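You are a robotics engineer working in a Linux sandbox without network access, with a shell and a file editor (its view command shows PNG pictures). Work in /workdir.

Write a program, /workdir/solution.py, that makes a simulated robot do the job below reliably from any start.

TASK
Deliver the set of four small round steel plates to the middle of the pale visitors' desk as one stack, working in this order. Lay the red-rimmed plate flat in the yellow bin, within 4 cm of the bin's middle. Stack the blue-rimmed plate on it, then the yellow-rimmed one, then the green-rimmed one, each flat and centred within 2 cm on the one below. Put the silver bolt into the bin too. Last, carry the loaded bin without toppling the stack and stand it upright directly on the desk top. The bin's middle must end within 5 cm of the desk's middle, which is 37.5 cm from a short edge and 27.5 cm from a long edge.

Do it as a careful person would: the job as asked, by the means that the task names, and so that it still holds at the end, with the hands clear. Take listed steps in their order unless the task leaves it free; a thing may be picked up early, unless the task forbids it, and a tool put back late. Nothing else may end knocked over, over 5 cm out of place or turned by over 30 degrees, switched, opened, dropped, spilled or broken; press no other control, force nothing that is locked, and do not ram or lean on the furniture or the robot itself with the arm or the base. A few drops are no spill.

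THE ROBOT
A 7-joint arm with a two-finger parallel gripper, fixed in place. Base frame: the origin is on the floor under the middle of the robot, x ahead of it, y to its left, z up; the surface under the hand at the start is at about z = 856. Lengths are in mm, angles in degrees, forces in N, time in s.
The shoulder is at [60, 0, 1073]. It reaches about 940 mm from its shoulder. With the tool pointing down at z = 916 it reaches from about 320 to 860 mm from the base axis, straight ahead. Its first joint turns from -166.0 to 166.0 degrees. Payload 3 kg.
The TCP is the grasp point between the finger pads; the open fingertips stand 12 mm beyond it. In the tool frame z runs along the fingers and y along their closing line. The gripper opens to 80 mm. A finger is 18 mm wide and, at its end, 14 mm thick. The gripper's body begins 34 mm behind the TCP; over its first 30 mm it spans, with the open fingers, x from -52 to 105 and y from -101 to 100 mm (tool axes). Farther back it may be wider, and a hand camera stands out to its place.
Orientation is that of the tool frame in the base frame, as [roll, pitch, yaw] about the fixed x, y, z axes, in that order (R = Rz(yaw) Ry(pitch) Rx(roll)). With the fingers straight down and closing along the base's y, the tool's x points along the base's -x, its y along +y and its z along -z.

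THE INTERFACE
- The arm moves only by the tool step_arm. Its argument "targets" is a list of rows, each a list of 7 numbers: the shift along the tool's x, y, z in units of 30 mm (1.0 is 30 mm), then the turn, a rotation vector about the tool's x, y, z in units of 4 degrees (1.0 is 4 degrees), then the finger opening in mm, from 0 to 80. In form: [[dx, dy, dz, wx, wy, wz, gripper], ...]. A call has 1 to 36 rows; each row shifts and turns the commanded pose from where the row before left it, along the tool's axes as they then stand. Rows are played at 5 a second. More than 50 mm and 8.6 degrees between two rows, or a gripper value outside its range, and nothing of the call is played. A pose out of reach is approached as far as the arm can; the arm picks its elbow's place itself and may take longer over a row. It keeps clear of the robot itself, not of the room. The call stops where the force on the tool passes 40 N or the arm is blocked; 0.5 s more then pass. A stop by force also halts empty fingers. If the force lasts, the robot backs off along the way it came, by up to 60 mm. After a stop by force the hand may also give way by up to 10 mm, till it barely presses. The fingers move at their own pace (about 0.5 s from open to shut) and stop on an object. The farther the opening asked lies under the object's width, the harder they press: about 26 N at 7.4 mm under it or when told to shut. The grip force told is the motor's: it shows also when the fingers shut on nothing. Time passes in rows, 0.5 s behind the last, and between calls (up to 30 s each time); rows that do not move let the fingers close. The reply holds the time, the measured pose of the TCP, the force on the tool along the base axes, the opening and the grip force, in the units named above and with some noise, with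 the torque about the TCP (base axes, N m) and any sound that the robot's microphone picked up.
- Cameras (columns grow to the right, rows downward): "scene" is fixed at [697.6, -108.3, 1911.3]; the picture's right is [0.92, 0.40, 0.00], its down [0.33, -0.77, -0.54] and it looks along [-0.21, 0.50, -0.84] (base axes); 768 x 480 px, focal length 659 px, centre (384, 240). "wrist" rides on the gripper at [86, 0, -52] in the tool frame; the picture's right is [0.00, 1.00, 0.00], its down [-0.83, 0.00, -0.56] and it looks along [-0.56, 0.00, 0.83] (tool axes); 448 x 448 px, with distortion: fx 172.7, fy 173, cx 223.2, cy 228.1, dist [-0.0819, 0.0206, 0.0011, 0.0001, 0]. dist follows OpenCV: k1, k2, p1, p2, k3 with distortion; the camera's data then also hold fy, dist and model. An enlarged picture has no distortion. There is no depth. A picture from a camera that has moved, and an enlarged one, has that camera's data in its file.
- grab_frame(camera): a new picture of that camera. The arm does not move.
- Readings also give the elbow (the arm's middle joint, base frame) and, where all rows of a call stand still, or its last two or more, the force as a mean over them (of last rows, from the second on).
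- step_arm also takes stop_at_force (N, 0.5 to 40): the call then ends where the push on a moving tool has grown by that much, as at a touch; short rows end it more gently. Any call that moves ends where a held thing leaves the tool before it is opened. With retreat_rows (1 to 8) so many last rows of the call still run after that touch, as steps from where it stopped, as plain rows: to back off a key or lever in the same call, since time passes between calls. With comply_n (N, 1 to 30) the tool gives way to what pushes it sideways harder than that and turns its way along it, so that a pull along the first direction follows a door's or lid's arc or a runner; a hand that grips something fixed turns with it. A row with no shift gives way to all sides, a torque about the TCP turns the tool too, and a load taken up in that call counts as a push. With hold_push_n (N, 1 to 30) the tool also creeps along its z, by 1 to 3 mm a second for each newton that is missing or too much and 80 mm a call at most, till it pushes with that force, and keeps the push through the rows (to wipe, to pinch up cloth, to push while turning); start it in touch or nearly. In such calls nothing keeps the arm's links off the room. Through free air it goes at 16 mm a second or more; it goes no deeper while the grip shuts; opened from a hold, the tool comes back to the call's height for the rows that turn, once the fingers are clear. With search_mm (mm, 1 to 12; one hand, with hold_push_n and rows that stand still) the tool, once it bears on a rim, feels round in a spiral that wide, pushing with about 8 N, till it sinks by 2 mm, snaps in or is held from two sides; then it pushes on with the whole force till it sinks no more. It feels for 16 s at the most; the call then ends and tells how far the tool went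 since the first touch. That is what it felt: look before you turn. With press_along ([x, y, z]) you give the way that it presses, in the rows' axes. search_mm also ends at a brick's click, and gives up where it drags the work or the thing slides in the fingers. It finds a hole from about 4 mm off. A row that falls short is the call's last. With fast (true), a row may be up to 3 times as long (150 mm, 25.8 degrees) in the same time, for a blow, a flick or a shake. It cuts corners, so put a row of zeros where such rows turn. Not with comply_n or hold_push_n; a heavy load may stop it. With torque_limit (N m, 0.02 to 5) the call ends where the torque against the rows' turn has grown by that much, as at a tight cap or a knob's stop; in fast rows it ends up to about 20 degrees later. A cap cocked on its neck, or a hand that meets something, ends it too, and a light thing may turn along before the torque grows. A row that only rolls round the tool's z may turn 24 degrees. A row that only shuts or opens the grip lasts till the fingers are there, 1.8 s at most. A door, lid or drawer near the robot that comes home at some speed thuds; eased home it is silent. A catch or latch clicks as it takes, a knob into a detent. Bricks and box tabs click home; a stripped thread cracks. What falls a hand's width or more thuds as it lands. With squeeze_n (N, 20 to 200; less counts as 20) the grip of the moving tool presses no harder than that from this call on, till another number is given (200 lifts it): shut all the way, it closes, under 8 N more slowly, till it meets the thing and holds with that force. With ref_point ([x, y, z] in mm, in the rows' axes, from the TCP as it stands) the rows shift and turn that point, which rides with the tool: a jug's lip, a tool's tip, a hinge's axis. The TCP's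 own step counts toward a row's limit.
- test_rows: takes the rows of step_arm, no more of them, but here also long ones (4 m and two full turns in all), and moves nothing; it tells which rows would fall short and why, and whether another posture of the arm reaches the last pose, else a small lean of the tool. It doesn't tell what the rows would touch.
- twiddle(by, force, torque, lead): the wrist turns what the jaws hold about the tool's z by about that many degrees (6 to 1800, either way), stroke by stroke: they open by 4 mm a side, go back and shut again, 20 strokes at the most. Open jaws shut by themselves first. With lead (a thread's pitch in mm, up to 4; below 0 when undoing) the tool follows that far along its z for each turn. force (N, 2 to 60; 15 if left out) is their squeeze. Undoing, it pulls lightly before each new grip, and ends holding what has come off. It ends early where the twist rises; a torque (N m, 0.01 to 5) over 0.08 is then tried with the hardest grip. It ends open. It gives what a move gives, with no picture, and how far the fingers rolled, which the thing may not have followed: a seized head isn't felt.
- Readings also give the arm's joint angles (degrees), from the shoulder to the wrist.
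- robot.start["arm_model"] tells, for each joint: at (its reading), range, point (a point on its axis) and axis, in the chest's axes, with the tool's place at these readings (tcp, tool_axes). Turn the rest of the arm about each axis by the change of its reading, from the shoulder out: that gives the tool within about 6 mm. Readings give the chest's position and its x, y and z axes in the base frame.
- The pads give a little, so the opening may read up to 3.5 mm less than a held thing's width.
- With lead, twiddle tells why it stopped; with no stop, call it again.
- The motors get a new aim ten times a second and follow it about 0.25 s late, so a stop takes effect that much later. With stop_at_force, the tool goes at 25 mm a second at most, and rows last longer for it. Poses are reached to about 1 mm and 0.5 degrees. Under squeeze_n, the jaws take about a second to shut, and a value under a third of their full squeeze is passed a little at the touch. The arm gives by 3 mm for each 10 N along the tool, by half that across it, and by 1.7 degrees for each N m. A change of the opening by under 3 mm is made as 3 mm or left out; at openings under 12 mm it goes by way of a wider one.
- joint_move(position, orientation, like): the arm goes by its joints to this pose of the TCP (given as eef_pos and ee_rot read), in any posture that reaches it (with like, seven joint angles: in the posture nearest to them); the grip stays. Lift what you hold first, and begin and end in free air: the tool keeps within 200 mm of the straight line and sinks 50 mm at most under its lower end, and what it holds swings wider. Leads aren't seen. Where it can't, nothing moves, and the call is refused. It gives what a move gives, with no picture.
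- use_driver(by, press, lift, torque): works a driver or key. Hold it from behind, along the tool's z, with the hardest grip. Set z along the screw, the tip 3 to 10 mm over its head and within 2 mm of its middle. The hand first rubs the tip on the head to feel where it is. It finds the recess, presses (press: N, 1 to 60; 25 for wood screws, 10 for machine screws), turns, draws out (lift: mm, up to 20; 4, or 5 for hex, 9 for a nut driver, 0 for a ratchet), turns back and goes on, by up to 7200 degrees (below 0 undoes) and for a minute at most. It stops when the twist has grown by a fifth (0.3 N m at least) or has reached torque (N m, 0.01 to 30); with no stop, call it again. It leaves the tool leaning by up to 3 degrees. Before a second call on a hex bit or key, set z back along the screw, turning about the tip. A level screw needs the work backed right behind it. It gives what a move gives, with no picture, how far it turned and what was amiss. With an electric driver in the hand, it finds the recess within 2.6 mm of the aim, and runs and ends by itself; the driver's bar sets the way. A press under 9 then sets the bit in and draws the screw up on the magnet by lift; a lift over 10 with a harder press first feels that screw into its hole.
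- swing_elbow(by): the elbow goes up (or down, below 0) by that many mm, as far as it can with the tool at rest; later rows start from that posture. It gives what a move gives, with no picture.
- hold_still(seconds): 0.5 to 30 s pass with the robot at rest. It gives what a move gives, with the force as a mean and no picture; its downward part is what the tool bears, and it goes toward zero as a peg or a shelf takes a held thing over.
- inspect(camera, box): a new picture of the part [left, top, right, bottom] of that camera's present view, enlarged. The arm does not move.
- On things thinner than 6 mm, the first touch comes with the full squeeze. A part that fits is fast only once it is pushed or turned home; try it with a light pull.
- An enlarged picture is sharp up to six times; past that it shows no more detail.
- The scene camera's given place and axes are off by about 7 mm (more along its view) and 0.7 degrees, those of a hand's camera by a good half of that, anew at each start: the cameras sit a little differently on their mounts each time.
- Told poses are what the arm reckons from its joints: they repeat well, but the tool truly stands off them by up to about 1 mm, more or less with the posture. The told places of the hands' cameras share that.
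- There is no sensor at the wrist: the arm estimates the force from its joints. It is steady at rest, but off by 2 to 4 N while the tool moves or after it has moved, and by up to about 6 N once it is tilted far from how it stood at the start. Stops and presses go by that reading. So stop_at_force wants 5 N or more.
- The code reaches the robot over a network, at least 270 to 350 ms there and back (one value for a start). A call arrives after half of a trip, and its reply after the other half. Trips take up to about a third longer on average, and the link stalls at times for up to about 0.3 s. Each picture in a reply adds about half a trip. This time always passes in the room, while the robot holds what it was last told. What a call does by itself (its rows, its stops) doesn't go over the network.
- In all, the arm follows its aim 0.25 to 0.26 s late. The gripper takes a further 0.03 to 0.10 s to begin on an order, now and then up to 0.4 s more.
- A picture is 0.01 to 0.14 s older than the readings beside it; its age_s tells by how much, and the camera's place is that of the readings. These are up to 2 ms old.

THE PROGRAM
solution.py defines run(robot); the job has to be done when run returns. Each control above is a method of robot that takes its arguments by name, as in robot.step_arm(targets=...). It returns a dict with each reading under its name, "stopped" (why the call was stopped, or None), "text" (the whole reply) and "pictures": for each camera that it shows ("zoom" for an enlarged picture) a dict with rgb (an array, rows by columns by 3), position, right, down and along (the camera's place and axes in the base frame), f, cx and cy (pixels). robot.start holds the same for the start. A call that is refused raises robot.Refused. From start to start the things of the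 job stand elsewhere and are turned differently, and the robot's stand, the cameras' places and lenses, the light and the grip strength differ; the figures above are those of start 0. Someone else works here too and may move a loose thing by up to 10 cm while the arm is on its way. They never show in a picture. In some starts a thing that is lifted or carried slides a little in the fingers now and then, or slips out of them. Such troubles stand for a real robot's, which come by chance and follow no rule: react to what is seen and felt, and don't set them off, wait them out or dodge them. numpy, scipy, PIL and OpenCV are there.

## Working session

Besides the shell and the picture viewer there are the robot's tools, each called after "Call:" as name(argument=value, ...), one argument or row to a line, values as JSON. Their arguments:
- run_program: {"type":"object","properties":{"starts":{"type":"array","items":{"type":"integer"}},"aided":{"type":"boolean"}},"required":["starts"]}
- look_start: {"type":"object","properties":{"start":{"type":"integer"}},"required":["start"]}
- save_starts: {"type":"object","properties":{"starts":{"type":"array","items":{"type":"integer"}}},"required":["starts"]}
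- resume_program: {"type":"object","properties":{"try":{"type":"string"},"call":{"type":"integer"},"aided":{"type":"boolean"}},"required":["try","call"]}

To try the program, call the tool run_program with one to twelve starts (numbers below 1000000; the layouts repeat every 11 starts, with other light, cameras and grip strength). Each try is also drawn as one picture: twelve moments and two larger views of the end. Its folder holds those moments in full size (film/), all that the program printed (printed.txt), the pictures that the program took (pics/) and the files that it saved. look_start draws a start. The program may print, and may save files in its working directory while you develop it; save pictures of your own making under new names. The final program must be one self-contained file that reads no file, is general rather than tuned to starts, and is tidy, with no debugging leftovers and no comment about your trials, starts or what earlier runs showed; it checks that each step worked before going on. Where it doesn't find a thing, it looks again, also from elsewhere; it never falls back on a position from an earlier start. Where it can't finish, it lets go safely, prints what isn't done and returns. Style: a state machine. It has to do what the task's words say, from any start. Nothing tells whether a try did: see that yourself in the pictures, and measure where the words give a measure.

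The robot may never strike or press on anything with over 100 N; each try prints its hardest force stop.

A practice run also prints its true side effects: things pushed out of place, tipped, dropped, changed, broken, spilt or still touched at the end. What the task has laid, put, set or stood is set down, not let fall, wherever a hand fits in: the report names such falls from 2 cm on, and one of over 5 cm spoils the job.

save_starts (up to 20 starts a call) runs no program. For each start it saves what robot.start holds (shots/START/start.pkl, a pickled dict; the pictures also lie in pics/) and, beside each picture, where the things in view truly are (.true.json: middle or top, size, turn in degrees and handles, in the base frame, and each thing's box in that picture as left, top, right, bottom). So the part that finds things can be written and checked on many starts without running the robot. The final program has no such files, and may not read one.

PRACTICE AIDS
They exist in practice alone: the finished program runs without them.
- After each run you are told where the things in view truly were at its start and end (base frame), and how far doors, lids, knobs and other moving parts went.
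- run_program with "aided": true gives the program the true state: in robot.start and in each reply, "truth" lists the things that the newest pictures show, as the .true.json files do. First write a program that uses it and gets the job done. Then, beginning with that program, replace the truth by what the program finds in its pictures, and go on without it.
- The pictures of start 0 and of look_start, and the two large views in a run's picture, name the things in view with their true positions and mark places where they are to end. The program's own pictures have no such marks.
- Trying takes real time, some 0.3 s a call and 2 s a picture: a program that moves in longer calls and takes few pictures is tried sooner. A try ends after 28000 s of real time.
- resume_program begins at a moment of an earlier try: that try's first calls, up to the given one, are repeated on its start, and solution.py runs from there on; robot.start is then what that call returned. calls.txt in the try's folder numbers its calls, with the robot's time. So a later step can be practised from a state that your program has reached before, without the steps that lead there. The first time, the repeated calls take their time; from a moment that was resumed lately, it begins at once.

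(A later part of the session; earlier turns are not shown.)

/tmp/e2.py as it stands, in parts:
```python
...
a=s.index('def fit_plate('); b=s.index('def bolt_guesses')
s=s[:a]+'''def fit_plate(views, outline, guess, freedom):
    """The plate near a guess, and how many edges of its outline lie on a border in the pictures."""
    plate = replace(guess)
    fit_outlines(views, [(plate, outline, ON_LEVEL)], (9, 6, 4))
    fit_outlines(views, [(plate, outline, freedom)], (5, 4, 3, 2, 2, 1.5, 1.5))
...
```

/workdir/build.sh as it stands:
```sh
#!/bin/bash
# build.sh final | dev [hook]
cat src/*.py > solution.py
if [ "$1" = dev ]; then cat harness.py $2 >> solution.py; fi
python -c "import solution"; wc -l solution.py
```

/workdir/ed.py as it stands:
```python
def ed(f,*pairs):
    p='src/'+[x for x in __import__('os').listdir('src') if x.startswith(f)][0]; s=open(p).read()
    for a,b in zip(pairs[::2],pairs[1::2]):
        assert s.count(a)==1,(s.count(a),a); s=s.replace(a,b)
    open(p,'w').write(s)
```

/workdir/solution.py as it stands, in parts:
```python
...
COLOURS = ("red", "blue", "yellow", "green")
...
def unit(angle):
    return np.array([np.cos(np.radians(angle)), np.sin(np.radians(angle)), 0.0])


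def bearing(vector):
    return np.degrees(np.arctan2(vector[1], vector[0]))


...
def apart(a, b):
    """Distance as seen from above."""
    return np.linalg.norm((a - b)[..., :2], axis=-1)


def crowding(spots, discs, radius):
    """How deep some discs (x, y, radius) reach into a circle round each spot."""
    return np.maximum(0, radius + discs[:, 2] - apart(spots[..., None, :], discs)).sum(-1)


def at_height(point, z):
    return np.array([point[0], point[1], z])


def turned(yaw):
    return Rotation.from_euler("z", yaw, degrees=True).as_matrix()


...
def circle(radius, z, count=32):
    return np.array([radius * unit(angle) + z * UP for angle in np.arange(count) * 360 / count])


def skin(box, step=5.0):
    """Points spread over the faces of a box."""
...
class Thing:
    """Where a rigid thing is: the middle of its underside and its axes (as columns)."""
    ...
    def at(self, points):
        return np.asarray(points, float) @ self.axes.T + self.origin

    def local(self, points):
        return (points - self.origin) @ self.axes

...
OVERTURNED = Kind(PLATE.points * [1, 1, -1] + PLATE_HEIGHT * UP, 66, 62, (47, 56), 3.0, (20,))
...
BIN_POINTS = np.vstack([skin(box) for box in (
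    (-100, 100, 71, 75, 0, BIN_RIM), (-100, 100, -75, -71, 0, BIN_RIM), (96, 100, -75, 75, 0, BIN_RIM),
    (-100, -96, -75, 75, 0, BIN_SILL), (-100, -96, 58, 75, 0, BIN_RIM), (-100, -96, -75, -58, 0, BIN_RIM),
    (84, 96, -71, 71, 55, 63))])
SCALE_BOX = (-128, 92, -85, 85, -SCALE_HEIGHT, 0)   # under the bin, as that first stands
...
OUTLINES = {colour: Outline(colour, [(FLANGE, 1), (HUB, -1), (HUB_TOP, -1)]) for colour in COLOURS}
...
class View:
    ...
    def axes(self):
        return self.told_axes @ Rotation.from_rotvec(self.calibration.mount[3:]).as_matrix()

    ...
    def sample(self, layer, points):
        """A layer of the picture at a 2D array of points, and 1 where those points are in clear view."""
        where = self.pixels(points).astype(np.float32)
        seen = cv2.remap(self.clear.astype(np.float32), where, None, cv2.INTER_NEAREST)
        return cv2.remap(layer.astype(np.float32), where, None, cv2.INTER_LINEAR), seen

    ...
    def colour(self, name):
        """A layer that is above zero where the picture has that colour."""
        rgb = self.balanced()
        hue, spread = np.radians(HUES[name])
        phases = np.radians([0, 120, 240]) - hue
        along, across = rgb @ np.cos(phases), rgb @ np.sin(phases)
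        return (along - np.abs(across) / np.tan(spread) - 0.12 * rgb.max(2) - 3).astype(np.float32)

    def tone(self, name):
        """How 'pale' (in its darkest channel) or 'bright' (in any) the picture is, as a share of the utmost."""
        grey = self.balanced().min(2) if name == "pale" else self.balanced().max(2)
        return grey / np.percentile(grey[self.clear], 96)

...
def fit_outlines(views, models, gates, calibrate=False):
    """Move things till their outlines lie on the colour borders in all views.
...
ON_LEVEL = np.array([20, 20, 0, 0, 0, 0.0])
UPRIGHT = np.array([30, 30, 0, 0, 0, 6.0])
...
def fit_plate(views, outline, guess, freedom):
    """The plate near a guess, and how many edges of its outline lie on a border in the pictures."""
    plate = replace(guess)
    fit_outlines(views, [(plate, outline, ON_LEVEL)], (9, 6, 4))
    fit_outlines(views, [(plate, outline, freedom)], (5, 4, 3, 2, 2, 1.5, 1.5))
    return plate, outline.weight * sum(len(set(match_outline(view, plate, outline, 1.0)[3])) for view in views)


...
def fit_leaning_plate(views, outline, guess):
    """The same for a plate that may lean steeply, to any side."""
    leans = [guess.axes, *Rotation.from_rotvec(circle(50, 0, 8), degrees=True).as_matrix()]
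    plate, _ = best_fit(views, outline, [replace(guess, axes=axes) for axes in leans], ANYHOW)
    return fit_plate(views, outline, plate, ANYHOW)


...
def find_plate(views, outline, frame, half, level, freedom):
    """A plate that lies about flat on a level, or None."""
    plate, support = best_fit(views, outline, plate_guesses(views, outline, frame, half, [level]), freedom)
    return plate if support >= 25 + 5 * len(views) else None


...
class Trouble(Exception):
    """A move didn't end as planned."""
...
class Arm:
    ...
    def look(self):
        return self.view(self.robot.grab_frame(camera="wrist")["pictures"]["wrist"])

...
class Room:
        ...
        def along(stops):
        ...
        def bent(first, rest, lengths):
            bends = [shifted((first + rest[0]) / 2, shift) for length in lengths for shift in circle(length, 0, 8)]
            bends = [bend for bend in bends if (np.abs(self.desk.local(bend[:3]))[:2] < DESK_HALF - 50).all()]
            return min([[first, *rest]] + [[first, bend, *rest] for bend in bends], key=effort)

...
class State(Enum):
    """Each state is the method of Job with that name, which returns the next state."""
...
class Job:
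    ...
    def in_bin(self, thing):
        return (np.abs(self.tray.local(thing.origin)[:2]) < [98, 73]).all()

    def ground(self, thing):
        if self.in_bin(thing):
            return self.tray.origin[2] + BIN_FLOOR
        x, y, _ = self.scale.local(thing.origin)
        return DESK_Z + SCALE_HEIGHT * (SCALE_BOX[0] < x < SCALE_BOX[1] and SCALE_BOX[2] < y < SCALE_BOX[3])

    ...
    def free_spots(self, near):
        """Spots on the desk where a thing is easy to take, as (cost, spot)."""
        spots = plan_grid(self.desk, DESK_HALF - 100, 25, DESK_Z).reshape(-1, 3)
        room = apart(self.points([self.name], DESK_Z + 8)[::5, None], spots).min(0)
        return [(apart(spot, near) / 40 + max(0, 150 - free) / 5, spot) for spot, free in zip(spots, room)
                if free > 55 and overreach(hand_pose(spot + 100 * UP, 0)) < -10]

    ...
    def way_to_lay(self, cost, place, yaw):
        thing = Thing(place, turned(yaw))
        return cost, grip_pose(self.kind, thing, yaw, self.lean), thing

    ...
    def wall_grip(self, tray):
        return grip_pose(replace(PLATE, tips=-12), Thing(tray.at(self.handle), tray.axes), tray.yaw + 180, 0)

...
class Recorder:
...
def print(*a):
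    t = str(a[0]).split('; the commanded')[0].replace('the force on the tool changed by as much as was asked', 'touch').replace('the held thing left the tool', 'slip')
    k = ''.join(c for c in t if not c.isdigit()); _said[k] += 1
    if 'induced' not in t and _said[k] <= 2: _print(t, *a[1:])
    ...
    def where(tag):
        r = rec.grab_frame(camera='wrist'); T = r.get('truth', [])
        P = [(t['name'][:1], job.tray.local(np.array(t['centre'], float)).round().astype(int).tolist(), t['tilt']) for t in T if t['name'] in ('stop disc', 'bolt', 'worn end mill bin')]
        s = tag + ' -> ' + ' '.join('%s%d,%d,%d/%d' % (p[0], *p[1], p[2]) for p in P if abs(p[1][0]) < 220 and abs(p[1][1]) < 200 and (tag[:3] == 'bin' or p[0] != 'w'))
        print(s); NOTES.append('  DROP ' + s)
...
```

```bash
cd /workdir; sed -n 200,606p src/e_job.py; cat harness.py hook_drop.py
```

```text
            yaws = [(self.tray.yaw + turn, 0) for turn in range(0, 360, 10)]
            leans, final = (0, 12, -12, 22, -22, 32, -32), self.tray.yaw + 90
        options = []
        for (yaw, cost), lean in itertools.product(yaws, leans):
            pose = grip_pose(kind, thing, yaw, lean)
            slant = 180 - tool_frame(pose).tilt
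            cost += abs(pose[5] - hand_pose(self.tray.origin, final)[5]) / 40 + (12 + abs(lean) / 3) * (lean != 0)
            if slant < 45:
                options.append((cost + max(0, slant - 30), pose, yaw, lean))
        closing = hand_boxes(*np.linspace(kind.opening, kind.widths[1], 3))
        return Room(self.desk, self.points([name])).choose(options, closing)

    def places_in_bin(self):
        """Ways to lay the held thing in its place, as (cost, pose, place)."""
        if self.name == "bolt":
            spots = [*itertools.product(range(-64, -44, 4), range(-38, -18, 4), (0, 4), (-20, -10, 0, 10, 20)),
                     *itertools.product(range(-60, 61, 10), range(-50, 51, 10), (10, 19), (-45, 0, 45, 90))]
            places = [(drop ** 2 / 4, self.tray.at([x, y, BIN_FLOOR + drop]), 270 + turn) for x, y, drop, turn in spots]
        else:
            spots = [(shift, self.tray.at(STACK_PLACE - shift * unit(90))) for shift in range(0, 41, 8)]
            if self.stack():
                spots = [(0, self.things[self.stack()[-1]].at(PLATE_HEIGHT * UP))]
            places = [(cost + abs(turn) / 2, spot, 90 + turn) for cost, spot in spots for turn in (0, -8, 8, -16, 16)]
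        return [self.way_to_lay(cost, place, self.tray.yaw + turn) for cost, place, turn in places]

    def free_spots(self, near):
        """Spots on the desk where a thing is easy to take, as (cost, spot)."""
        spots = plan_grid(self.desk, DESK_HALF - 100, 25, DESK_Z).reshape(-1, 3)
        room = apart(self.points([self.name], DESK_Z + 8)[::5, None], spots).min(0)
        return [(apart(spot, near) / 40 + max(0, 150 - free) / 5, spot) for spot, free in zip(spots, room)
                if free > 55 and overreach(hand_pose(spot + 100 * UP, 0)) < -10]

    def places_aside(self):
        """Ways to put the held thing on the desk, as (cost, poses, place); an overturned plate needs room to be turned."""
        spots, yaw = self.free_spots(self.arm.pose[:3]), self.arm.pose[5]
        if self.kind is not OVERTURNED:
            return [self.way_to_lay(cost + abs(turn) / 30, spot, yaw + turn) for cost, spot in spots for turn in (0, -45, 45)]
        ways = [self.way_to_lay(cost + abs(turn) / 10, spot, bearing(spot - SHOULDER) + 260 + turn)
                for cost, spot in spots for turn in range(-60, 61, 30)]
        return [(cost, [stroke_pose(place, *end) for end in STROKE], place) for cost, _, place in ways]

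    def way_to_lay(self, cost, place, yaw):
        thing = Thing(place, turned(yaw))
        return cost, grip_pose(self.kind, thing, yaw, self.lean), thing

    def presses(self, plate):
        """Ways to set the shut fingertips on a plate's hub, as (cost, pose)."""
        spots = np.vstack([PLATE_HEIGHT * UP, circle(10, PLATE_HEIGHT, 6), circle(18, PLATE_HEIGHT, 12)])
        options = []
        for spot, turn, roll in itertools.product(spots, range(0, 180, 15), (0, -8, 8, -15, 15)):
            pose = hand_pose(plate.at(spot), self.tray.yaw + 90 + turn, roll=180 + roll)
            pose = shifted(pose, 14 * unit(abs(roll))[1] * UP - 12 * tool_frame(pose).axes[:, 2])
            options.append((np.linalg.norm(spot[:2]) / 4 + abs(roll) / 3 + turn / 90, pose))
        return options

    def toil(self, things, name):
        """How far a plate in the bin is from where the fingers get round it, counting what is in their way there."""
        bays, finger, others = self.tray.at(BAYS), 34 * self.tray.axes[:, 0], discs(things, name)
        in_the_way = crowding(bays, others, 30) + crowding(bays + finger, others, 10) + crowding(bays - finger, others, 10)
        return np.min(apart(bays, things[name].origin) + 4 * in_the_way)

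    def drags(self):
        """Short drags as (cost, name, shift): on the desk toward free ground, in the bin so that any plate comes free."""
        options, names = [], self.uppermost() or [self.name]
        for name in names:
            plate = self.things[name]
            ends = plate.origin + np.vstack([circle(length, 0, 24) for length in (7, 15, 25, 36)])
            if self.in_bin(plate):
                ends = self.tray.at(np.clip(self.tray.local(ends), (-68, -43, 0), (68, 43, 99)))
                outcomes = [self.things | {name: replace(plate, origin=end)} for end in ends]
                costs = [min(self.toil(things, freed) for freed in names) for things in outcomes]
            else:
                costs = apart(ends, min(self.free_spots(plate.origin), key=lambda spot: spot[0])[1])
            costs += sum(crowding(spots, discs(self.things, name), 30) for spots in (ends, (ends + plate.origin) / 2))
            options += [(cost + 8 * self.dragged[name], name, at_height(end - plate.origin, 0))
                        for cost, end in zip(costs, ends) if apart(end, plate.origin) > 5]
        return sorted(options, key=lambda option: option[0])

    def wall_grip(self, tray):
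        return grip_pose(replace(PLATE, tips=-12), Thing(tray.at(self.handle), tray.axes), tray.yaw + 180, 0)

    # ---- the states

    def find_desk(self):
        start = self.arm.robot.start["pictures"]
        views = [self.arm.view(start["wrist"]), View(start["scene"], Calibration())]
        self.desk = find_desk(views)
        for side in (115, 230, 345):
            if self.desk is None:
                here = self.arm.pose[:3]
                self.arm.travel(hand_pose(here, bearing(here - SHOULDER) + side))
                views.append(self.arm.look())
                self.desk = find_desk([views[1], views[-1]])
        return State.SURVEY if self.desk else State.GIVE_UP

    def survey(self):
        """See the whole desk, and learn the camera's error from what the views have in common."""
        views = self.look_over_desk(self.visits[State.SURVEY, self.name])
        desk = find_desk(views)
        if desk is None:
            return State.SURVEY
        self.desk = desk
        balance_colours(views, desk)
        fit_outlines(views, [(desk, OUTLINES["desk"], UPRIGHT)], (30, 20, 12, 8, 5))
        plates = {name: find_plate(views, OUTLINES[name], desk, DESK_HALF, DESK_Z, ON_LEVEL)
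                  for name in COLOURS if name not in self.laid}
        plates = {name: plate for name, plate in plates.items() if plate}
        models = [(desk, OUTLINES["desk"], UPRIGHT)] + [(plate, OUTLINES[name], ON_LEVEL) for name, plate in plates.items()]
        fit_outlines(views, models, (8, 6, 4, 3, 2, 2), calibrate=True)
        tray = stand_bin(views, guess_bin(views, desk), may_lean="bin" in self.fallen)
        if tray is None:
            return State.SURVEY
        self.move_bin_to(tray)
        self.things.update(plates)
        self.scale = self.scale or self.tray
        self.clutter = np.empty((0, 3))
        self.clutter = find_clutter(views, desk, self.points())
        if "bolt" not in self.things:
            bolt = self.pick_out_bolt(views)
            self.things.update({"bolt": bolt} if bolt else {})
        self.unsure += [name for name in self.waiting() if name not in self.things]
        return State.INSPECT

    def decide(self):
        if self.unsure:
            self.name = self.unsure[0]
            return State.SEARCH
        if self.waiting():
            names = self.uppermost() or self.waiting()[:1]
            self.name = next(filter(self.best_grip, names), names[0])
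            return State.APPROACH
        self.name = "bin"
        return State.END if self.delivered() and "bin" not in self.fallen else State.GRIP_BIN

    def search(self):
        """Look for a thing from several sides: round its last place, then all over the desk."""
        pick_out = self.pick_out_bolt if self.name == "bolt" else self.pick_out_plate
        last, found = self.things.get(self.name), None
        for attempt in range(2, 7):
            found = found or last and pick_out(self.look_round(last.origin, 35 * (attempt - 2))[0])
            found = found or pick_out(self.look_over_desk(attempt))
        if found is None:
            return State.GIVE_UP
        self.things[self.name] = found
        self.unsure = [name for name in self.unsure if name != self.name]
        if self.name == "bolt" and self.in_bin(found) and "bolt" not in self.fallen:
            self.laid.append("bolt")
        return State.INSPECT

    def approach(self):
        """Come down over the thing in stages, and see at each that it is still there."""
        kind, thing = self.kind, self.things[self.name]
        self.fallen.discard(self.name)
        option = self.best_grip(self.name)
        if option is None:
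            return State.SEARCH if self.name == "bolt" else State.DRAG
        _, self.aim, yaw, self.lean = option
        self.arm.travel(np.r_[at_height(self.aim, TRAVEL_Z), self.aim[3:]])
        for height in kind.stages:
            seen = self.see_again(self.name)
            if seen is None:
                raise Trouble("it isn't where it was")
            self.things[self.name] = seen
            if apart(seen.origin, thing.origin) > 7:
                return State.APPROACH
            self.aim = grip_pose(kind, seen, yaw, self.lean)
            if height:
                self.arm.move(shifted(self.aim, height * UP), opening=kind.opening, step=height / 2 + 10)
        return State.GRIP

    def drag(self):
        """Slide a plate to where the fingers get round it, or out of the way of another."""
        if self.strays() and self.stack() and self.dragged.total() >= 5:
            self.laid.remove(self.stack()[-1])
            self.dragged.clear()
            return State.DECIDE
        for _, name, shift in self.drags()[:90:3]:
            plate, points = self.things[name], self.points([name])
            sinking = (plate.origin[2] - self.ground(plate)) * UP * (not plate.level)
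            room = Room(self.desk, np.vstack([points, points - shift + sinking]))
            option = room.choose(self.presses(plate), hand_boxes(0), wanted=6)
            if option:
                break
        else:
            raise Trouble("there is no room for the hand")
        pose = option[1]
        self.dragged[name] += 1
        self.missed.discard(name)
        self.unsure = [name] + [other for other in self.strays() if other != name
                                and apart(self.things[other].origin, plate.origin + shift / 2) < 65]
        self.arm.travel(np.r_[at_height(pose, TRAVEL_Z), pose[3:]])
        self.arm.move(shifted(pose, 25 * UP), opening=0, step=25)
        self.arm.feel_to(shifted(pose, -5 * UP), slack=25)
        self.arm.wipe(shift)
        self.arm.move(shifted(self.arm.pose, 30 * UP), step=10)
        self.things[name] = replace(plate, origin=plate.origin + shift)
        return State.DECIDE

    def grip(self):
        if self.name in self.strays():
            self.missed.add(self.name)
        self.arm.feel_to(self.aim, slack=3.5)
        self.arm.set_fingers(0)
        self.check_grip(self.kind.widths)
        self.holding, self.blocked = True, False
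        self.missed.clear()
        self.dragged.clear()
        return State.CARRY

    def check_grip(self, widths):
        if not widths[0] < self.arm.gap < widths[1]:
            raise Slipped(f"the fingers are {self.arm.gap:.0f} mm apart")

    def carry(self):
        """Bring the held thing over its place or, if it can't go there yet, over a free spot."""
        kind = self.kind
        load = tool_frame(grip_pose(kind, Thing(np.zeros(3), np.eye(3)), 0, self.lean)).local(kind.points)
        boxes = np.vstack([hand_boxes(kind.release), np.c_[load.min(0), load.max(0)][None]])
        option = None
        due = self.name == self.waiting()[0] and self.strays() in ([], [self.name])
        if due and kind is not OVERTURNED and self.lean == 0 and not self.blocked:
            options = self.places_in_bin()
            level = min(place.origin[2] for *_, place in options)
            option = Room(self.desk, self.points([self.name], level + 2)).choose(options, boxes)
            if option is None and self.stack():
                self.laid.remove(self.stack()[-1])
        room = Room(self.desk, self.points([self.name]))
        option = option or room.choose(self.places_aside(), boxes, wanted=20)
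        if option is None:
            return State.GIVE_UP
        self.target = option[2]
        self.aim = grip_pose(kind, self.target, self.target.yaw, self.lean)
        way = room.route(self.arm.pose, self.aim, boxes, self.tray.at(PORCH) if self.in_bin(self.target) else None)
        self.arm.move(*way)
        self.check_grip(kind.widths)
        return State.SET_DOWN

    def set_down(self):
        self.arm.feel_to(shifted(self.aim, -0.5 * UP), slack=6)
        self.check_grip(self.kind.widths)
        self.arm.set_fingers(self.kind.release)
        self.holding = False
        self.things[self.name] = Thing(at_height(self.target.origin, self.ground(self.target)), self.target.axes) \
            if self.name == "bolt" else self.target
        if not self.in_bin(self.target):
            return State.TURN_OVER if self.kind is OVERTURNED else State.DECIDE
        self.laid.append(self.name)
        return State.INSPECT

    def turn_over(self):
        """Stand an overturned plate on its rim, and draw it over that, so that it turns on between the fingers."""
        lying, standing = (stroke_pose(self.target, *end) for end in STROKE)
        self.arm.move(shifted(lying, 6 * UP))
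        self.arm.feel_to(lying, slack=3)
        self.arm.set_fingers(0, squeeze=20)
        self.check_grip(OVERTURNED.widths)
        self.arm.move(shifted(lying, 10 * UP), shifted(standing, 8 * UP), turn=6)
        self.arm.feel_to(shifted(standing, -4 * UP), slack=12)
        rim = shifted(self.arm.pose, -(FLANGE_RADIUS + 2.5) * UP)
        self.arm.move(*[shifted(rim, FLANGE_RADIUS * self.target.axes @ [-np.sin(angle), 0, np.cos(angle)])
                        for angle in np.radians(range(0, 41, 5))])
        self.arm.set_fingers(OVERTURNED.release)
        return State.SEARCH

    def inspect(self):
        """See where the bin is, and whether all that was laid in it lies as it should."""
        views, zooms = self.look_from(self.tray.at(STACK_PLACE) + 20 * UP, self.tray.yaw + np.array([90, 180]))
        tray = stand_bin(views, self.tray, may_lean="bin" in self.fallen)
        if tray is None:
            return State.SURVEY
        self.move_bin_to(tray)
        if not self.tray.level:
            return State.DECIDE
        self.measure_stack(zooms)
        self.judge_stack()
        if "bolt" in self.laid:
            guesses = [self.things["bolt"].origin, *self.tray.at([(-45, y, BIN_FLOOR) for y in (-20, 20)])]
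            zooms.insert(0, self.arm.look_closely(guesses[0])[1])
            bolt = next(filter(None, itertools.starmap(self.see_bolt, itertools.product(zooms, guesses))), None)
            if bolt and self.in_bin(bolt):
                self.things["bolt"] = bolt
            elif not self.waiting():
                self.doubt("bolt")
        return State.DECIDE

    def measure_stack(self, views):
        """Find the stacked plates anew from the top down; one that doesn't show lies under the next."""
        upper = None
        for name in reversed(self.stack()):
            last = self.things[name]
            level = last.origin[2]
            strays = [self.things[stray].origin for stray in self.strays()]
            if upper or any(apart(stray, last.origin) < 50 and stray[2] > level - 8 for stray in strays):
                under = at_height((upper or last).origin, level)
                guesses = [Thing(place, np.eye(3)) for place in (last.origin, *under + circle(12, 0, 6))]
                plate, support = best_fit(views, RIMS[name], guesses, ON_LEVEL)
                upper = self.things[name] = plate if support >= 14 else Thing(under, np.eye(3))
                continue
            plate = find_plate(views, OUTLINES[name], self.tray, (100, 76), level, ANYHOW)
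            if plate and plate.tilt < 7 and abs(plate.origin[2] - level) < 6:
                flat = Thing(at_height(plate.origin, level), np.eye(3))
                upper = self.things[name] = fit_plate(views, OUTLINES[name], flat, ON_LEVEL)[0]
            else:
                self.doubt(name)

    def judge_stack(self):
        """A plate that lies off the middle of what is below has to be laid anew, and so have those on it."""
        stack = self.stack()
        places = [self.tray.origin] + [self.things[name].origin for name in stack]
        for index in range(len(stack)):
            if apart(places[index], places[index + 1]) > (14 if index else 36):
                self.laid = [name for name in self.laid if name not in stack[index:]]
                return

    def doubt(self, name):
        self.laid.remove(name)
        self.unsure.append(name)

    def grip_bin(self):
        """Take the bin by its wall, as far down as the plates let the inner finger go."""
        self.handle = self.handles[0]
        pose, normal = self.wall_grip(self.tray), self.tray.axes[:, 2]
        self.arm.travel(np.r_[at_height(pose, TRAVEL_Z), pose[3:]])
        self.arm.move(shifted(pose, 70 * normal), opening=20, step=30)
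        tray, support = fit_bin([self.arm.look()], self.tray, UPRIGHT)
        if support < 150 or apart(tray.origin, self.tray.origin) > 7:
            return State.INSPECT
        self.arm.move(shifted(pose, 40 * normal), step=15)
        self.arm.feel_to(pose, slack=np.inf)
        short = (self.arm.pose - pose)[:3] @ normal
        if short > 14:
            self.handles.rotate(-1)
            raise Touched("the wall can't be taken there")
        if short > 2:
            self.handle = self.handle + (short + 1.5) * UP
            self.arm.move(self.wall_grip(self.tray))
        self.arm.set_fingers(0)
        self.check_grip(WALL_WIDTHS)
        self.holding = True
        return State.CARRY_BIN

    def carry_bin(self):
        """Carry the bin slowly and low to the desk's middle, turned so that it and the hand have room there."""
        load = tool_frame(self.wall_grip(self.tray)).local(self.tray.at(BIN_POINTS))
        boxes = np.vstack([hand_boxes(20), np.c_[load.min(0), load.max(0)][None]])
        places = [(abs(turn) / 4 + shift / 2, Thing(self.desk.origin + shift * unit(side), turned(self.tray.yaw + turn)))
                  for turn in range(-30, 31, 5) for shift, side in [(0, 0)] + [(15, side) for side in range(0, 360, 60)]]
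        room = Room(self.desk, self.points([*self.things, "bin"]))
        option = room.choose([(cost, self.wall_grip(place), place) for cost, place in places], boxes, wanted=25)
        if option is None:
            raise Trouble("there seems to be no room at the desk's middle")
        _, goal, place = option
        height = DESK_Z + SCALE_HEIGHT * (self.tray.origin[2] > DESK_Z) + 13
        lifted, over = (self.wall_grip(Thing(at_height(tray.origin, height), turned(tray.yaw))) for tray in (self.tray, place))
        self.arm.move(lifted, step=3, turn=1.5)
        self.check_grip(WALL_WIDTHS)
        self.arm.move(over, step=10, turn=1.5)
        self.arm.move(goal, goal, goal, step=3)
        self.check_grip(WALL_WIDTHS)
        self.arm.set_fingers(20)
        self.holding = False
        self.fallen.discard("bin")
        self.move_bin_to(place)
        self.arm.move(shifted(goal, 45 * UP), step=10)
        return State.INSPECT

    def recover(self):
        """Put aside what is still held, get the hand clear, and find out how things lie now."""
        if self.holding and self.name != "bin":
            kind = self.kind
            if kind.widths[0] < self.arm.gap < kind.widths[1]:
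                self.blocked = True
                return State.CARRY
            self.things[self.name] = Thing(at_height(self.arm.pose, DESK_Z), np.eye(3))
        if self.holding:
            self.fallen.add(self.name)
        self.let_go()
        if self.clutter is None:
            return State.SURVEY if self.desk else State.FIND_DESK
        if self.name == "bin":
            return State.SURVEY
        return State.SEARCH if self.name in self.waiting() else State.INSPECT

    def let_go(self):
        """Lower what is held till it rests, open the fingers and take the hand away."""
        if self.holding and self.arm.gap > 1:
            height = self.handle[2] if self.name == "bin" else self.kind.tips + 12
            self.arm.feel_to(np.r_[at_height(self.arm.pose, DESK_Z + height), self.arm.pose[3:]], slack=np.inf)
        if self.arm.opening == 0:
            self.arm.set_fingers(min(80, self.arm.gap + 12))
        self.holding = False
        self.arm.rise()

    def give_up(self):
        self.let_go()
        return State.END

    def report(self):
        missing = [f"the {name} isn't in the bin" if name == "bolt" else f"the {name}-rimmed plate isn't stacked"
                   for name in self.waiting()]
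        if self.tray is None or not self.delivered():
            missing.append("the bin doesn't stand at the desk's middle")
        print("Not done: " + "; ".join(missing) if missing else "Done: the loaded bin stands at the desk's middle.")


def run(robot):
    Job(robot).run()


# ======== development only
import pickle, time, traceback
LOG, NOTES = [], []
class Recorder:
    def __init__(s, robot): s.r = robot; s.start = robot.start; s.Refused = robot.Refused; LOG.append(('start', {}, robot.start)); s.tag = ''
    def __getattr__(s, n):
        def call(**kw):
            r = getattr(s.r, n)(**kw); LOG.append((n + ':' + s.tag, kw, r)); return r
        return call
def _spy(name, fmt):
    f = globals()[name]
    def g(*a, **k):
        r = f(*a, **k); NOTES.append('    %s %s' % (name, fmt(a, r))); return r
    globals()[name] = g
def _t(t): return None if t is None else (t.origin.round(1).tolist(), round(t.yaw), round(float(t.tilt), 1))
_spy('fit_leaning_plate', lambda a, r: (a[1].colour, len(a[0]), _t(r[0]), r[1]))
_spy('best_fit', lambda a, r: (a[1].colour, len(a[0]), _t(r[0]), r[1]))
_spy('fit_bin', lambda a, r: (len(a[0]), _t(r[0]), r[1]))
_spy('fit_bolt', lambda a, r: _t(r))
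_spy('bolt_guesses', lambda a, r: np.round(r).tolist())
_print = print
_said = Counter()
def print(*a):
    t = str(a[0]).split('; the commanded')[0].replace('the force on the tool changed by as much as was asked', 'touch').replace('the held thing left the tool', 'slip')
    k = ''.join(c for c in t if not c.isdigit()); _said[k] += 1
    if 'induced' not in t and _said[k] <= 2: _print(t, *a[1:])
def run(robot):
    rec = Recorder(robot); job = Job(rec); seq = []
    for st in State:
        if st is State.END: continue
        def w(st=st, f=getattr(job, st.value)):
            rec.tag = st.value + '_' + job.name; t0 = time.process_time()
            NOTES.append('%6.1f call %d %s %s pose %s gap %.1f' % (job.arm.reading['time'], len(LOG) - 1, st.value, job.name, job.arm.pose.round().astype(int).tolist(), job.arm.gap))
            if st.value in ('search', 'survey', 'give_up', 'drag', 'set_down', 'turn_over'): seq.append({'search': '?', 'drag': '~', 'set_down': '_'}.get(st.value, st.value) + job.name[:3])
            try: return f()
            except Trouble as e: NOTES.append('  TROUBLE %s at %s' % (e, job.arm.pose.round().astype(int).tolist())); raise
        setattr(job, st.value, w)
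    globals().get('HOOK', lambda j: 0)(job)
    try: job.run(); print(round(job.arm.reading['time']), 's', *seq[1:])
    except Exception: print(traceback.format_exc()[-900:])
    finally:
        open('notes.txt', 'w').write('\n'.join(NOTES))
        if True:
            for tag, kw, r in LOG:
                for c in r.get('pictures', {}).values(): c['rgb'] = None
            pickle.dump(LOG, open('log.pkl', 'wb'))

DROPS = ('bin',)
ZONE = (-115, -70)
def HOOK(job):
    import random
    arm, play, done = job.arm, job.arm.play, set()
    rec = arm.robot
    def where(tag):
        r = rec.grab_frame(camera='wrist'); T = r.get('truth', [])
        P = [(t['name'][:1], job.tray.local(np.array(t['centre'], float)).round().astype(int).tolist(), t['tilt']) for t in T if t['name'] in ('stop disc', 'bolt', 'worn end mill bin')]
        s = tag + ' -> ' + ' '.join('%s%d,%d,%d/%d' % (p[0], *p[1], p[2]) for p in P if abs(p[1][0]) < 220 and abs(p[1][1]) < 200 and (tag[:3] == 'bin' or p[0] != 'w'))
        print(s); NOTES.append('  DROP ' + s)
    def hooked(rows, **options):
        name = job.name
        if name in DROPS and name not in done and job.holding and rec.tag.startswith('carry') and len(rows) > 8 and (name == 'bin' or job.in_bin(job.target)):
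            if name == 'bin':
                if abs(rows[0][2]) > 0.05: return play(rows, **options)
                k = random.randrange(7, 11); x = k * 10
            else:
                x = random.uniform(*ZONE); f = tool_frame(arm.pose); xs = []
                for r in rows:
                    f = Thing(f.at(np.array(r[:3]) * 30), f.axes @ Rotation.from_rotvec(np.array(r[3:6]) * 4, degrees=True).as_matrix()); xs.append(job.tray.local(f.origin)[0])
                k = max([i for i in range(len(xs)) if xs[i] < x], default=0) + 2
            done.add(name); gap = 14 if name == 'bin' else job.kinds[name].release
            rows = (rows + [[0] * 7] * 3)
            try: play(rows[:k] + [[*r[:6], gap] for r in rows[k:k + 2]])
            except Trouble as e:
                if arm.gap < 1: raise
            arm.move(shifted(arm.pose, 90 * UP), opening=gap); where('%s@%d' % (name, x)); job.holding = True; arm.set_fingers(0)
            raise Slipped('induced')
        return play(rows, **options)
    arm.play = hooked
```

```bash
cd /workdir; cat ed.py; ls runs | tail -20; ls runs/$(ls runs | tail -1); awk 'length > 120 {print FILENAME": "FNR": "length}' src/*.py; python -m pyflakes --version; python -m pycodestyle --version; python --version
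```

```text
def ed(f,*pairs):
    p='src/'+[x for x in __import__('os').listdir('src') if x.startswith(f)][0]; s=open(p).read()
    for a,b in zip(pairs[::2],pairs[1::2]):
        assert s.count(a)==1,(s.count(a),a); s=s.replace(a,b)
    open(p,'w').write(s)
032_start46
032_start47
032_start48
032_start49
032_start50
032_start51
032_start52
032_start53
033_start27
033_start29
033_start32
033_start33
033_start38
033_start40
034_start27
034_start29
034_start32
034_start33
034_start38
034_start40
calls.txt
film
film.png
log.pkl
notes.txt
pics
printed.txt
solution.py
src/a_base.py: 23: 122
src/a_base.py: 118: 123
src/a_base.py: 171: 121
src/b_see.py: 211: 124
src/c_find.py: 41: 121
src/c_find.py: 98: 122
src/c_find.py: 180: 122
src/e_job.py: 92: 125
src/e_job.py: 107: 135
src/e_job.py: 114: 124
src/e_job.py: 153: 121
src/e_job.py: 161: 122
src/e_job.py: 168: 131
src/e_job.py: 197: 125
src/e_job.py: 233: 123
src/e_job.py: 236: 126
src/e_job.py: 258: 123
src/e_job.py: 262: 122
src/e_job.py: 307: 124
src/e_job.py: 545: 121
src/e_job.py: 546: 121
src/e_job.py: 553: 127
Python 3.13.15
python3.13: No module named pyflakes
python3.13: No module named pycodestyle
```

```bash
cd /workdir; cp -r src src_before_tidy; cat > /tmp/tidy.py <<'EOF'
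import sys; sys.path.insert(0, '/workdir')
from ed import ed
ed('a',
'''HUES = {"red": (0, 28), "blue": (218, 35), "yellow": (50, 28), "green": (135, 40)}   # middle and spread
TONES = {"pale": 0.6, "bright": 0.25}                                                # least on the light side of a border
''',
'''HUES = {"red": (0, 28), "blue": (218, 35), "yellow": (50, 28), "green": (135, 40)}   # middle and spread
TONES = {"pale": 0.6, "bright": 0.25}   # least on the light side of a border
''',
'''    """The look of a thing: convex parts, each with +1 if it has the colour, -1 if it is steel with the colour round it."""
''',
'''    """The look of a thing: convex parts, with +1 if they have the colour and -1 if the colour lies round them."""
''',
'''CAMERA = np.reshape([(84, 108, -15, 15, -80, -48), (74, 111, -15, 15, -84, -58), (28, 84, -7, 7, -100, -67)], (-1, 3, 2))
''',
'''CAMERA = np.reshape([(84, 108, -15, 15, -80, -48), (74, 111, -15, 15, -84, -58),
                     (28, 84, -7, 7, -100, -67)], (-1, 3, 2))
''')
ed('b',
'''    return grid[tuple(cell)].copy(), 2.0 * turn + bearing(grid[1, 0] - grid[0, 0]), scores.max() * step ** 2 / np.prod(size)
''',
'''    yaw = 2.0 * turn + bearing(grid[1, 0] - grid[0, 0])
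    return grid[tuple(cell)].copy(), yaw, scores.max() * step ** 2 / np.prod(size)
''',
'''    """The place and turn of a rectangle that covers the most evidence."""''',
'''    """The place and turn of the rectangle that covers the most evidence, and the mean evidence in it."""''')
ed('c',
'''    """The same for a bin that stands on the desk or on the scale or, where that fits much better, leans between them."""
''',
'''    """The bin standing on the desk or on the scale or, where that fits much better, leaning between them; or None."""
''',
'''        masks = [(view.tone("bright") < 0.7) & (np.max([view.colour(name) for name in COLOURS], 0) < 5) for view in views]
''',
'''        masks = [(view.tone("bright") < 0.7) & np.all([view.colour(name) < 5 for name in COLOURS], 0) for view in views]
''',
'''        glare = view.sample(view.rgb.min(2) > 240, grid)[0][seen > 0].mean()
        sight = np.where((seen == 0) | (yellow > 10), unknown, np.where(pale > 0.55 + 0.28 * glare ** 0.5, bare, covered))
''',
'''        glare = np.prod(view.sample(view.rgb.min(2) > 240, grid), 0).sum() / max(seen.sum(), 1)
        sight = np.select([(seen == 0) | (yellow > 10), pale > 0.55 + 0.28 * glare ** 0.5], [unknown, bare], covered)
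''',
'''    colours = []
    for view in views:
        rgb, seen = view.sample(view.rgb, grid)
        colours.append(rgb[(seen > 0) & (rgb.max(2) < 245) & (rgb.min(2) > 0.55 * np.median(rgb[seen > 0]))])
''',
'''    colours = [np.ones((1, 3), np.float32)]
    for view in views:
        rgb, seen = view.sample(view.rgb, grid)
        colours.append(rgb[(seen > 0) & (rgb.max(2) < 245) & (rgb.min(2) > 0.55 * np.median(rgb[seen > 0]))])
''',
'''def guess_bin(views, desk):
''',
'''def guess_bin(views, desk):
    """The bin, roughly, from the yellow that the views have in common."""
''')
ed('d',
'''            try:
                self.reading = self.robot.step_arm(targets=np.array(rows[first:first + 36], float).tolist(), **options)
            except self.robot.Refused as refusal:
                raise Trouble(str(refusal))
''',
'''            self.reading = self.robot.step_arm(targets=np.array(rows[first:first + 36], float).tolist(), **options)
''',
'''        return along(min([start, goal], bent(start, entry, [60, 120]), key=effort))

''',
'''        return along(min([start, goal], bent(start, entry, [60, 120]), key=effort))


''')
ed('e',
'''            except Trouble as trouble:''', '''            except (Trouble, self.arm.robot.Refused) as trouble:''',
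'''        return [name for name in COLOURS if name not in self.laid and name in self.things and self.in_bin(self.things[name])]
''',
'''        return [name for name, thing in self.things.items()
                if name in COLOURS and name not in self.laid and self.in_bin(thing)]
''',
'''        points = np.vstack(parts + [self.scale.at(skin(SCALE_BOX, 7)), self.clutter] + [self.tray.at(BIN_POINTS)] * ("bin" not in but))
''',
'''        if "bin" not in but:
            parts.append(self.tray.at(BIN_POINTS))
        points = np.vstack([*parts, self.scale.at(skin(SCALE_BOX, 7)), self.clutter])
''',
'''                self.things[name] = Thing(tray.at(self.tray.local(thing.origin)), tray.axes @ self.tray.axes.T @ thing.axes)
''',
'''                turn = tray.axes @ self.tray.axes.T
                self.things[name] = Thing(tray.at(self.tray.local(thing.origin)), turn @ thing.axes)
''',
'''        """A thing near its last place, from where the hand is; a plate that one view can't tell is taken to be there."""
''',
'''        """A thing near its last place, from where the hand is; a plate that one view can't tell is left as known."""
''',
'''        views = [self.arm.look()]
        plate, support = fit_plate(views, OUTLINES[name], thing, ON_LEVEL)
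        return plate if support >= 25 else find_plate(views, OUTLINES[name], thing, (130, 130), thing.origin[2], ON_LEVEL)
''',
'''        views, outline = [self.arm.look()], OUTLINES[name]
        plate, support = fit_plate(views, outline, thing, ON_LEVEL)
        return plate if support >= 25 else find_plate(views, outline, thing, (130, 130), thing.origin[2], ON_LEVEL)
''',
'''            for plate, support in sorted((fit_leaning_plate(views, outline, guess) for guess in guesses), key=lambda fit: -fit[1]):
''',
'''            fits = [fit_leaning_plate(views, outline, guess) for guess in guesses]
            for plate, support in sorted(fits, key=lambda fit: -fit[1]):
''',
'''            yaws = [(thing.yaw + side + skew, abs(skew) / 3) for side in (0, 180) for skew in (0, -15, 15, -30, 30, -42, 42)]
''',
'''            yaws = [(thing.yaw + side + skew, abs(skew) / 3)
                    for side in (0, 180) for skew in (0, -15, 15, -30, 30, -42, 42)]
''',
'''        """Ways to put the held thing on the desk, as (cost, poses, place); an overturned plate needs room to be turned."""
''',
'''        """Ways to put the held thing on the desk, as (cost, poses, place); an overturned plate needs room to turn."""
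''',
'''            return [self.way_to_lay(cost + abs(turn) / 30, spot, yaw + turn) for cost, spot in spots for turn in (0, -45, 45)]
''',
'''            return [self.way_to_lay(cost + abs(turn) / 30, spot, yaw + turn)
                    for cost, spot in spots for turn in (0, -45, 45)]
''',
'''        in_the_way = crowding(bays, others, 30) + crowding(bays + finger, others, 10) + crowding(bays - finger, others, 10)
''',
'''        in_the_way = crowding(bays, others, 30) + sum(crowding(bays + side * finger, others, 10) for side in (1, -1))
''',
'''        """Short drags as (cost, name, shift): on the desk toward free ground, in the bin so that any plate comes free."""
''',
'''        """Short drags as (cost, name, shift): on the desk toward free ground, in the bin so that a plate comes free."""
''',
'''                costs = apart(ends, min(self.free_spots(plate.origin), key=lambda spot: spot[0])[1])
''',
'''                _, goal = min(self.free_spots(plate.origin), key=lambda spot: spot[0], default=(0, self.desk.origin))
                costs = apart(ends, goal)
''',
'''        models = [(desk, OUTLINES["desk"], UPRIGHT)] + [(plate, OUTLINES[name], ON_LEVEL) for name, plate in plates.items()]
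        fit_outlines(views, models, (8, 6, 4, 3, 2, 2), calibrate=True)
''',
'''        models = [(plate, OUTLINES[name], ON_LEVEL) for name, plate in plates.items()]
        fit_outlines(views, [(desk, OUTLINES["desk"], UPRIGHT), *models], (8, 6, 4, 3, 2, 2), calibrate=True)
''',
'''        self.things[self.name] = Thing(at_height(self.target.origin, self.ground(self.target)), self.target.axes) \\
            if self.name == "bolt" else self.target
        if not self.in_bin(self.target):
            return State.TURN_OVER if self.kind is OVERTURNED else State.DECIDE
        self.laid.append(self.name)
        return State.INSPECT
''',
'''        if self.name == "bolt":
            self.target.origin = at_height(self.target.origin, self.ground(self.target))
        self.things[self.name] = self.target
        if self.in_bin(self.target):
            self.laid.append(self.name)
        return State.TURN_OVER if self.kind is OVERTURNED else State.INSPECT
''',
'''        places = [(abs(turn) / 4 + shift / 2, Thing(self.desk.origin + shift * unit(side), turned(self.tray.yaw + turn)))
                  for turn in range(-30, 31, 5) for shift, side in [(0, 0)] + [(15, side) for side in range(0, 360, 60)]]
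''',
'''        places = [(abs(turn) / 4 + np.linalg.norm(shift) / 2, Thing(self.desk.origin + shift, turned(self.tray.yaw + turn)))
                  for turn in range(-30, 31, 5) for shift in (np.zeros(3), *circle(15, 0, 6))]
''',
'''        lifted, over = (self.wall_grip(Thing(at_height(tray.origin, height), turned(tray.yaw))) for tray in (self.tray, place))
''',
'''        lifted, over = (self.wall_grip(Thing(at_height(tray.origin, height), turned(tray.yaw)))
                        for tray in (self.tray, place))
''')
ed('e',
'''        places = [(abs(turn) / 4 + np.linalg.norm(shift) / 2, Thing(self.desk.origin + shift, turned(self.tray.yaw + turn)))
                  for turn in range(-30, 31, 5) for shift in (np.zeros(3), *circle(15, 0, 6))]
''',
'''        spots = [(0, self.desk.origin)] + [(7.5, self.desk.origin + shift) for shift in circle(15, 0, 6)]
        places = [(cost + abs(turn) / 4, Thing(spot, turned(self.tray.yaw + turn)))
                  for turn in range(-30, 31, 5) for cost, spot in spots]
''')
EOF
python /tmp/tidy.py; awk 'length > 120 {print FILENAME": "FNR": "length}' src/*.py; ./build.sh dev
python - <<'EOF'
import ast,re,collections
src=open('/workdir/solution.py').read().split('# ======== development only')[0]
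t=ast.parse(src)
names=set()
for n in ast.walk(t):
    if isinstance(n,(ast.FunctionDef,ast.ClassDef)): names.add(n.name)
    if isinstance(n,ast.Name) and isinstance(n.ctx,ast.Store): names.add(n.id)
    if isinstance(n,ast.Attribute) and isinstance(n.ctx,ast.Store): names.add(n.attr)
    if isinstance(n,ast.arg): names.add(n.arg)
    if isinstance(n,ast.alias): names.add(n.asname or n.name)
print([n for n in names if len(re.findall(r'\b'+n+r'\b',src))<2])
# unused locals
for f in ast.walk(t):
    if isinstance(f,ast.FunctionDef):
        st={n.id for n in ast.walk(f) if isinstance(n,ast.Name) and isinstance(n.ctx,ast.Store)}|{a.arg for a in f.args.args}
        ld={n.id for n in ast.walk(f) if isinstance(n,ast.Name) and isinstance(n.ctx,ast.Load)}
        u=st-ld-{'_','self'}
        if u: print(f.name,u)
EOF
```

```text
1498 solution.py
[]
plate_guesses {'score'}
```

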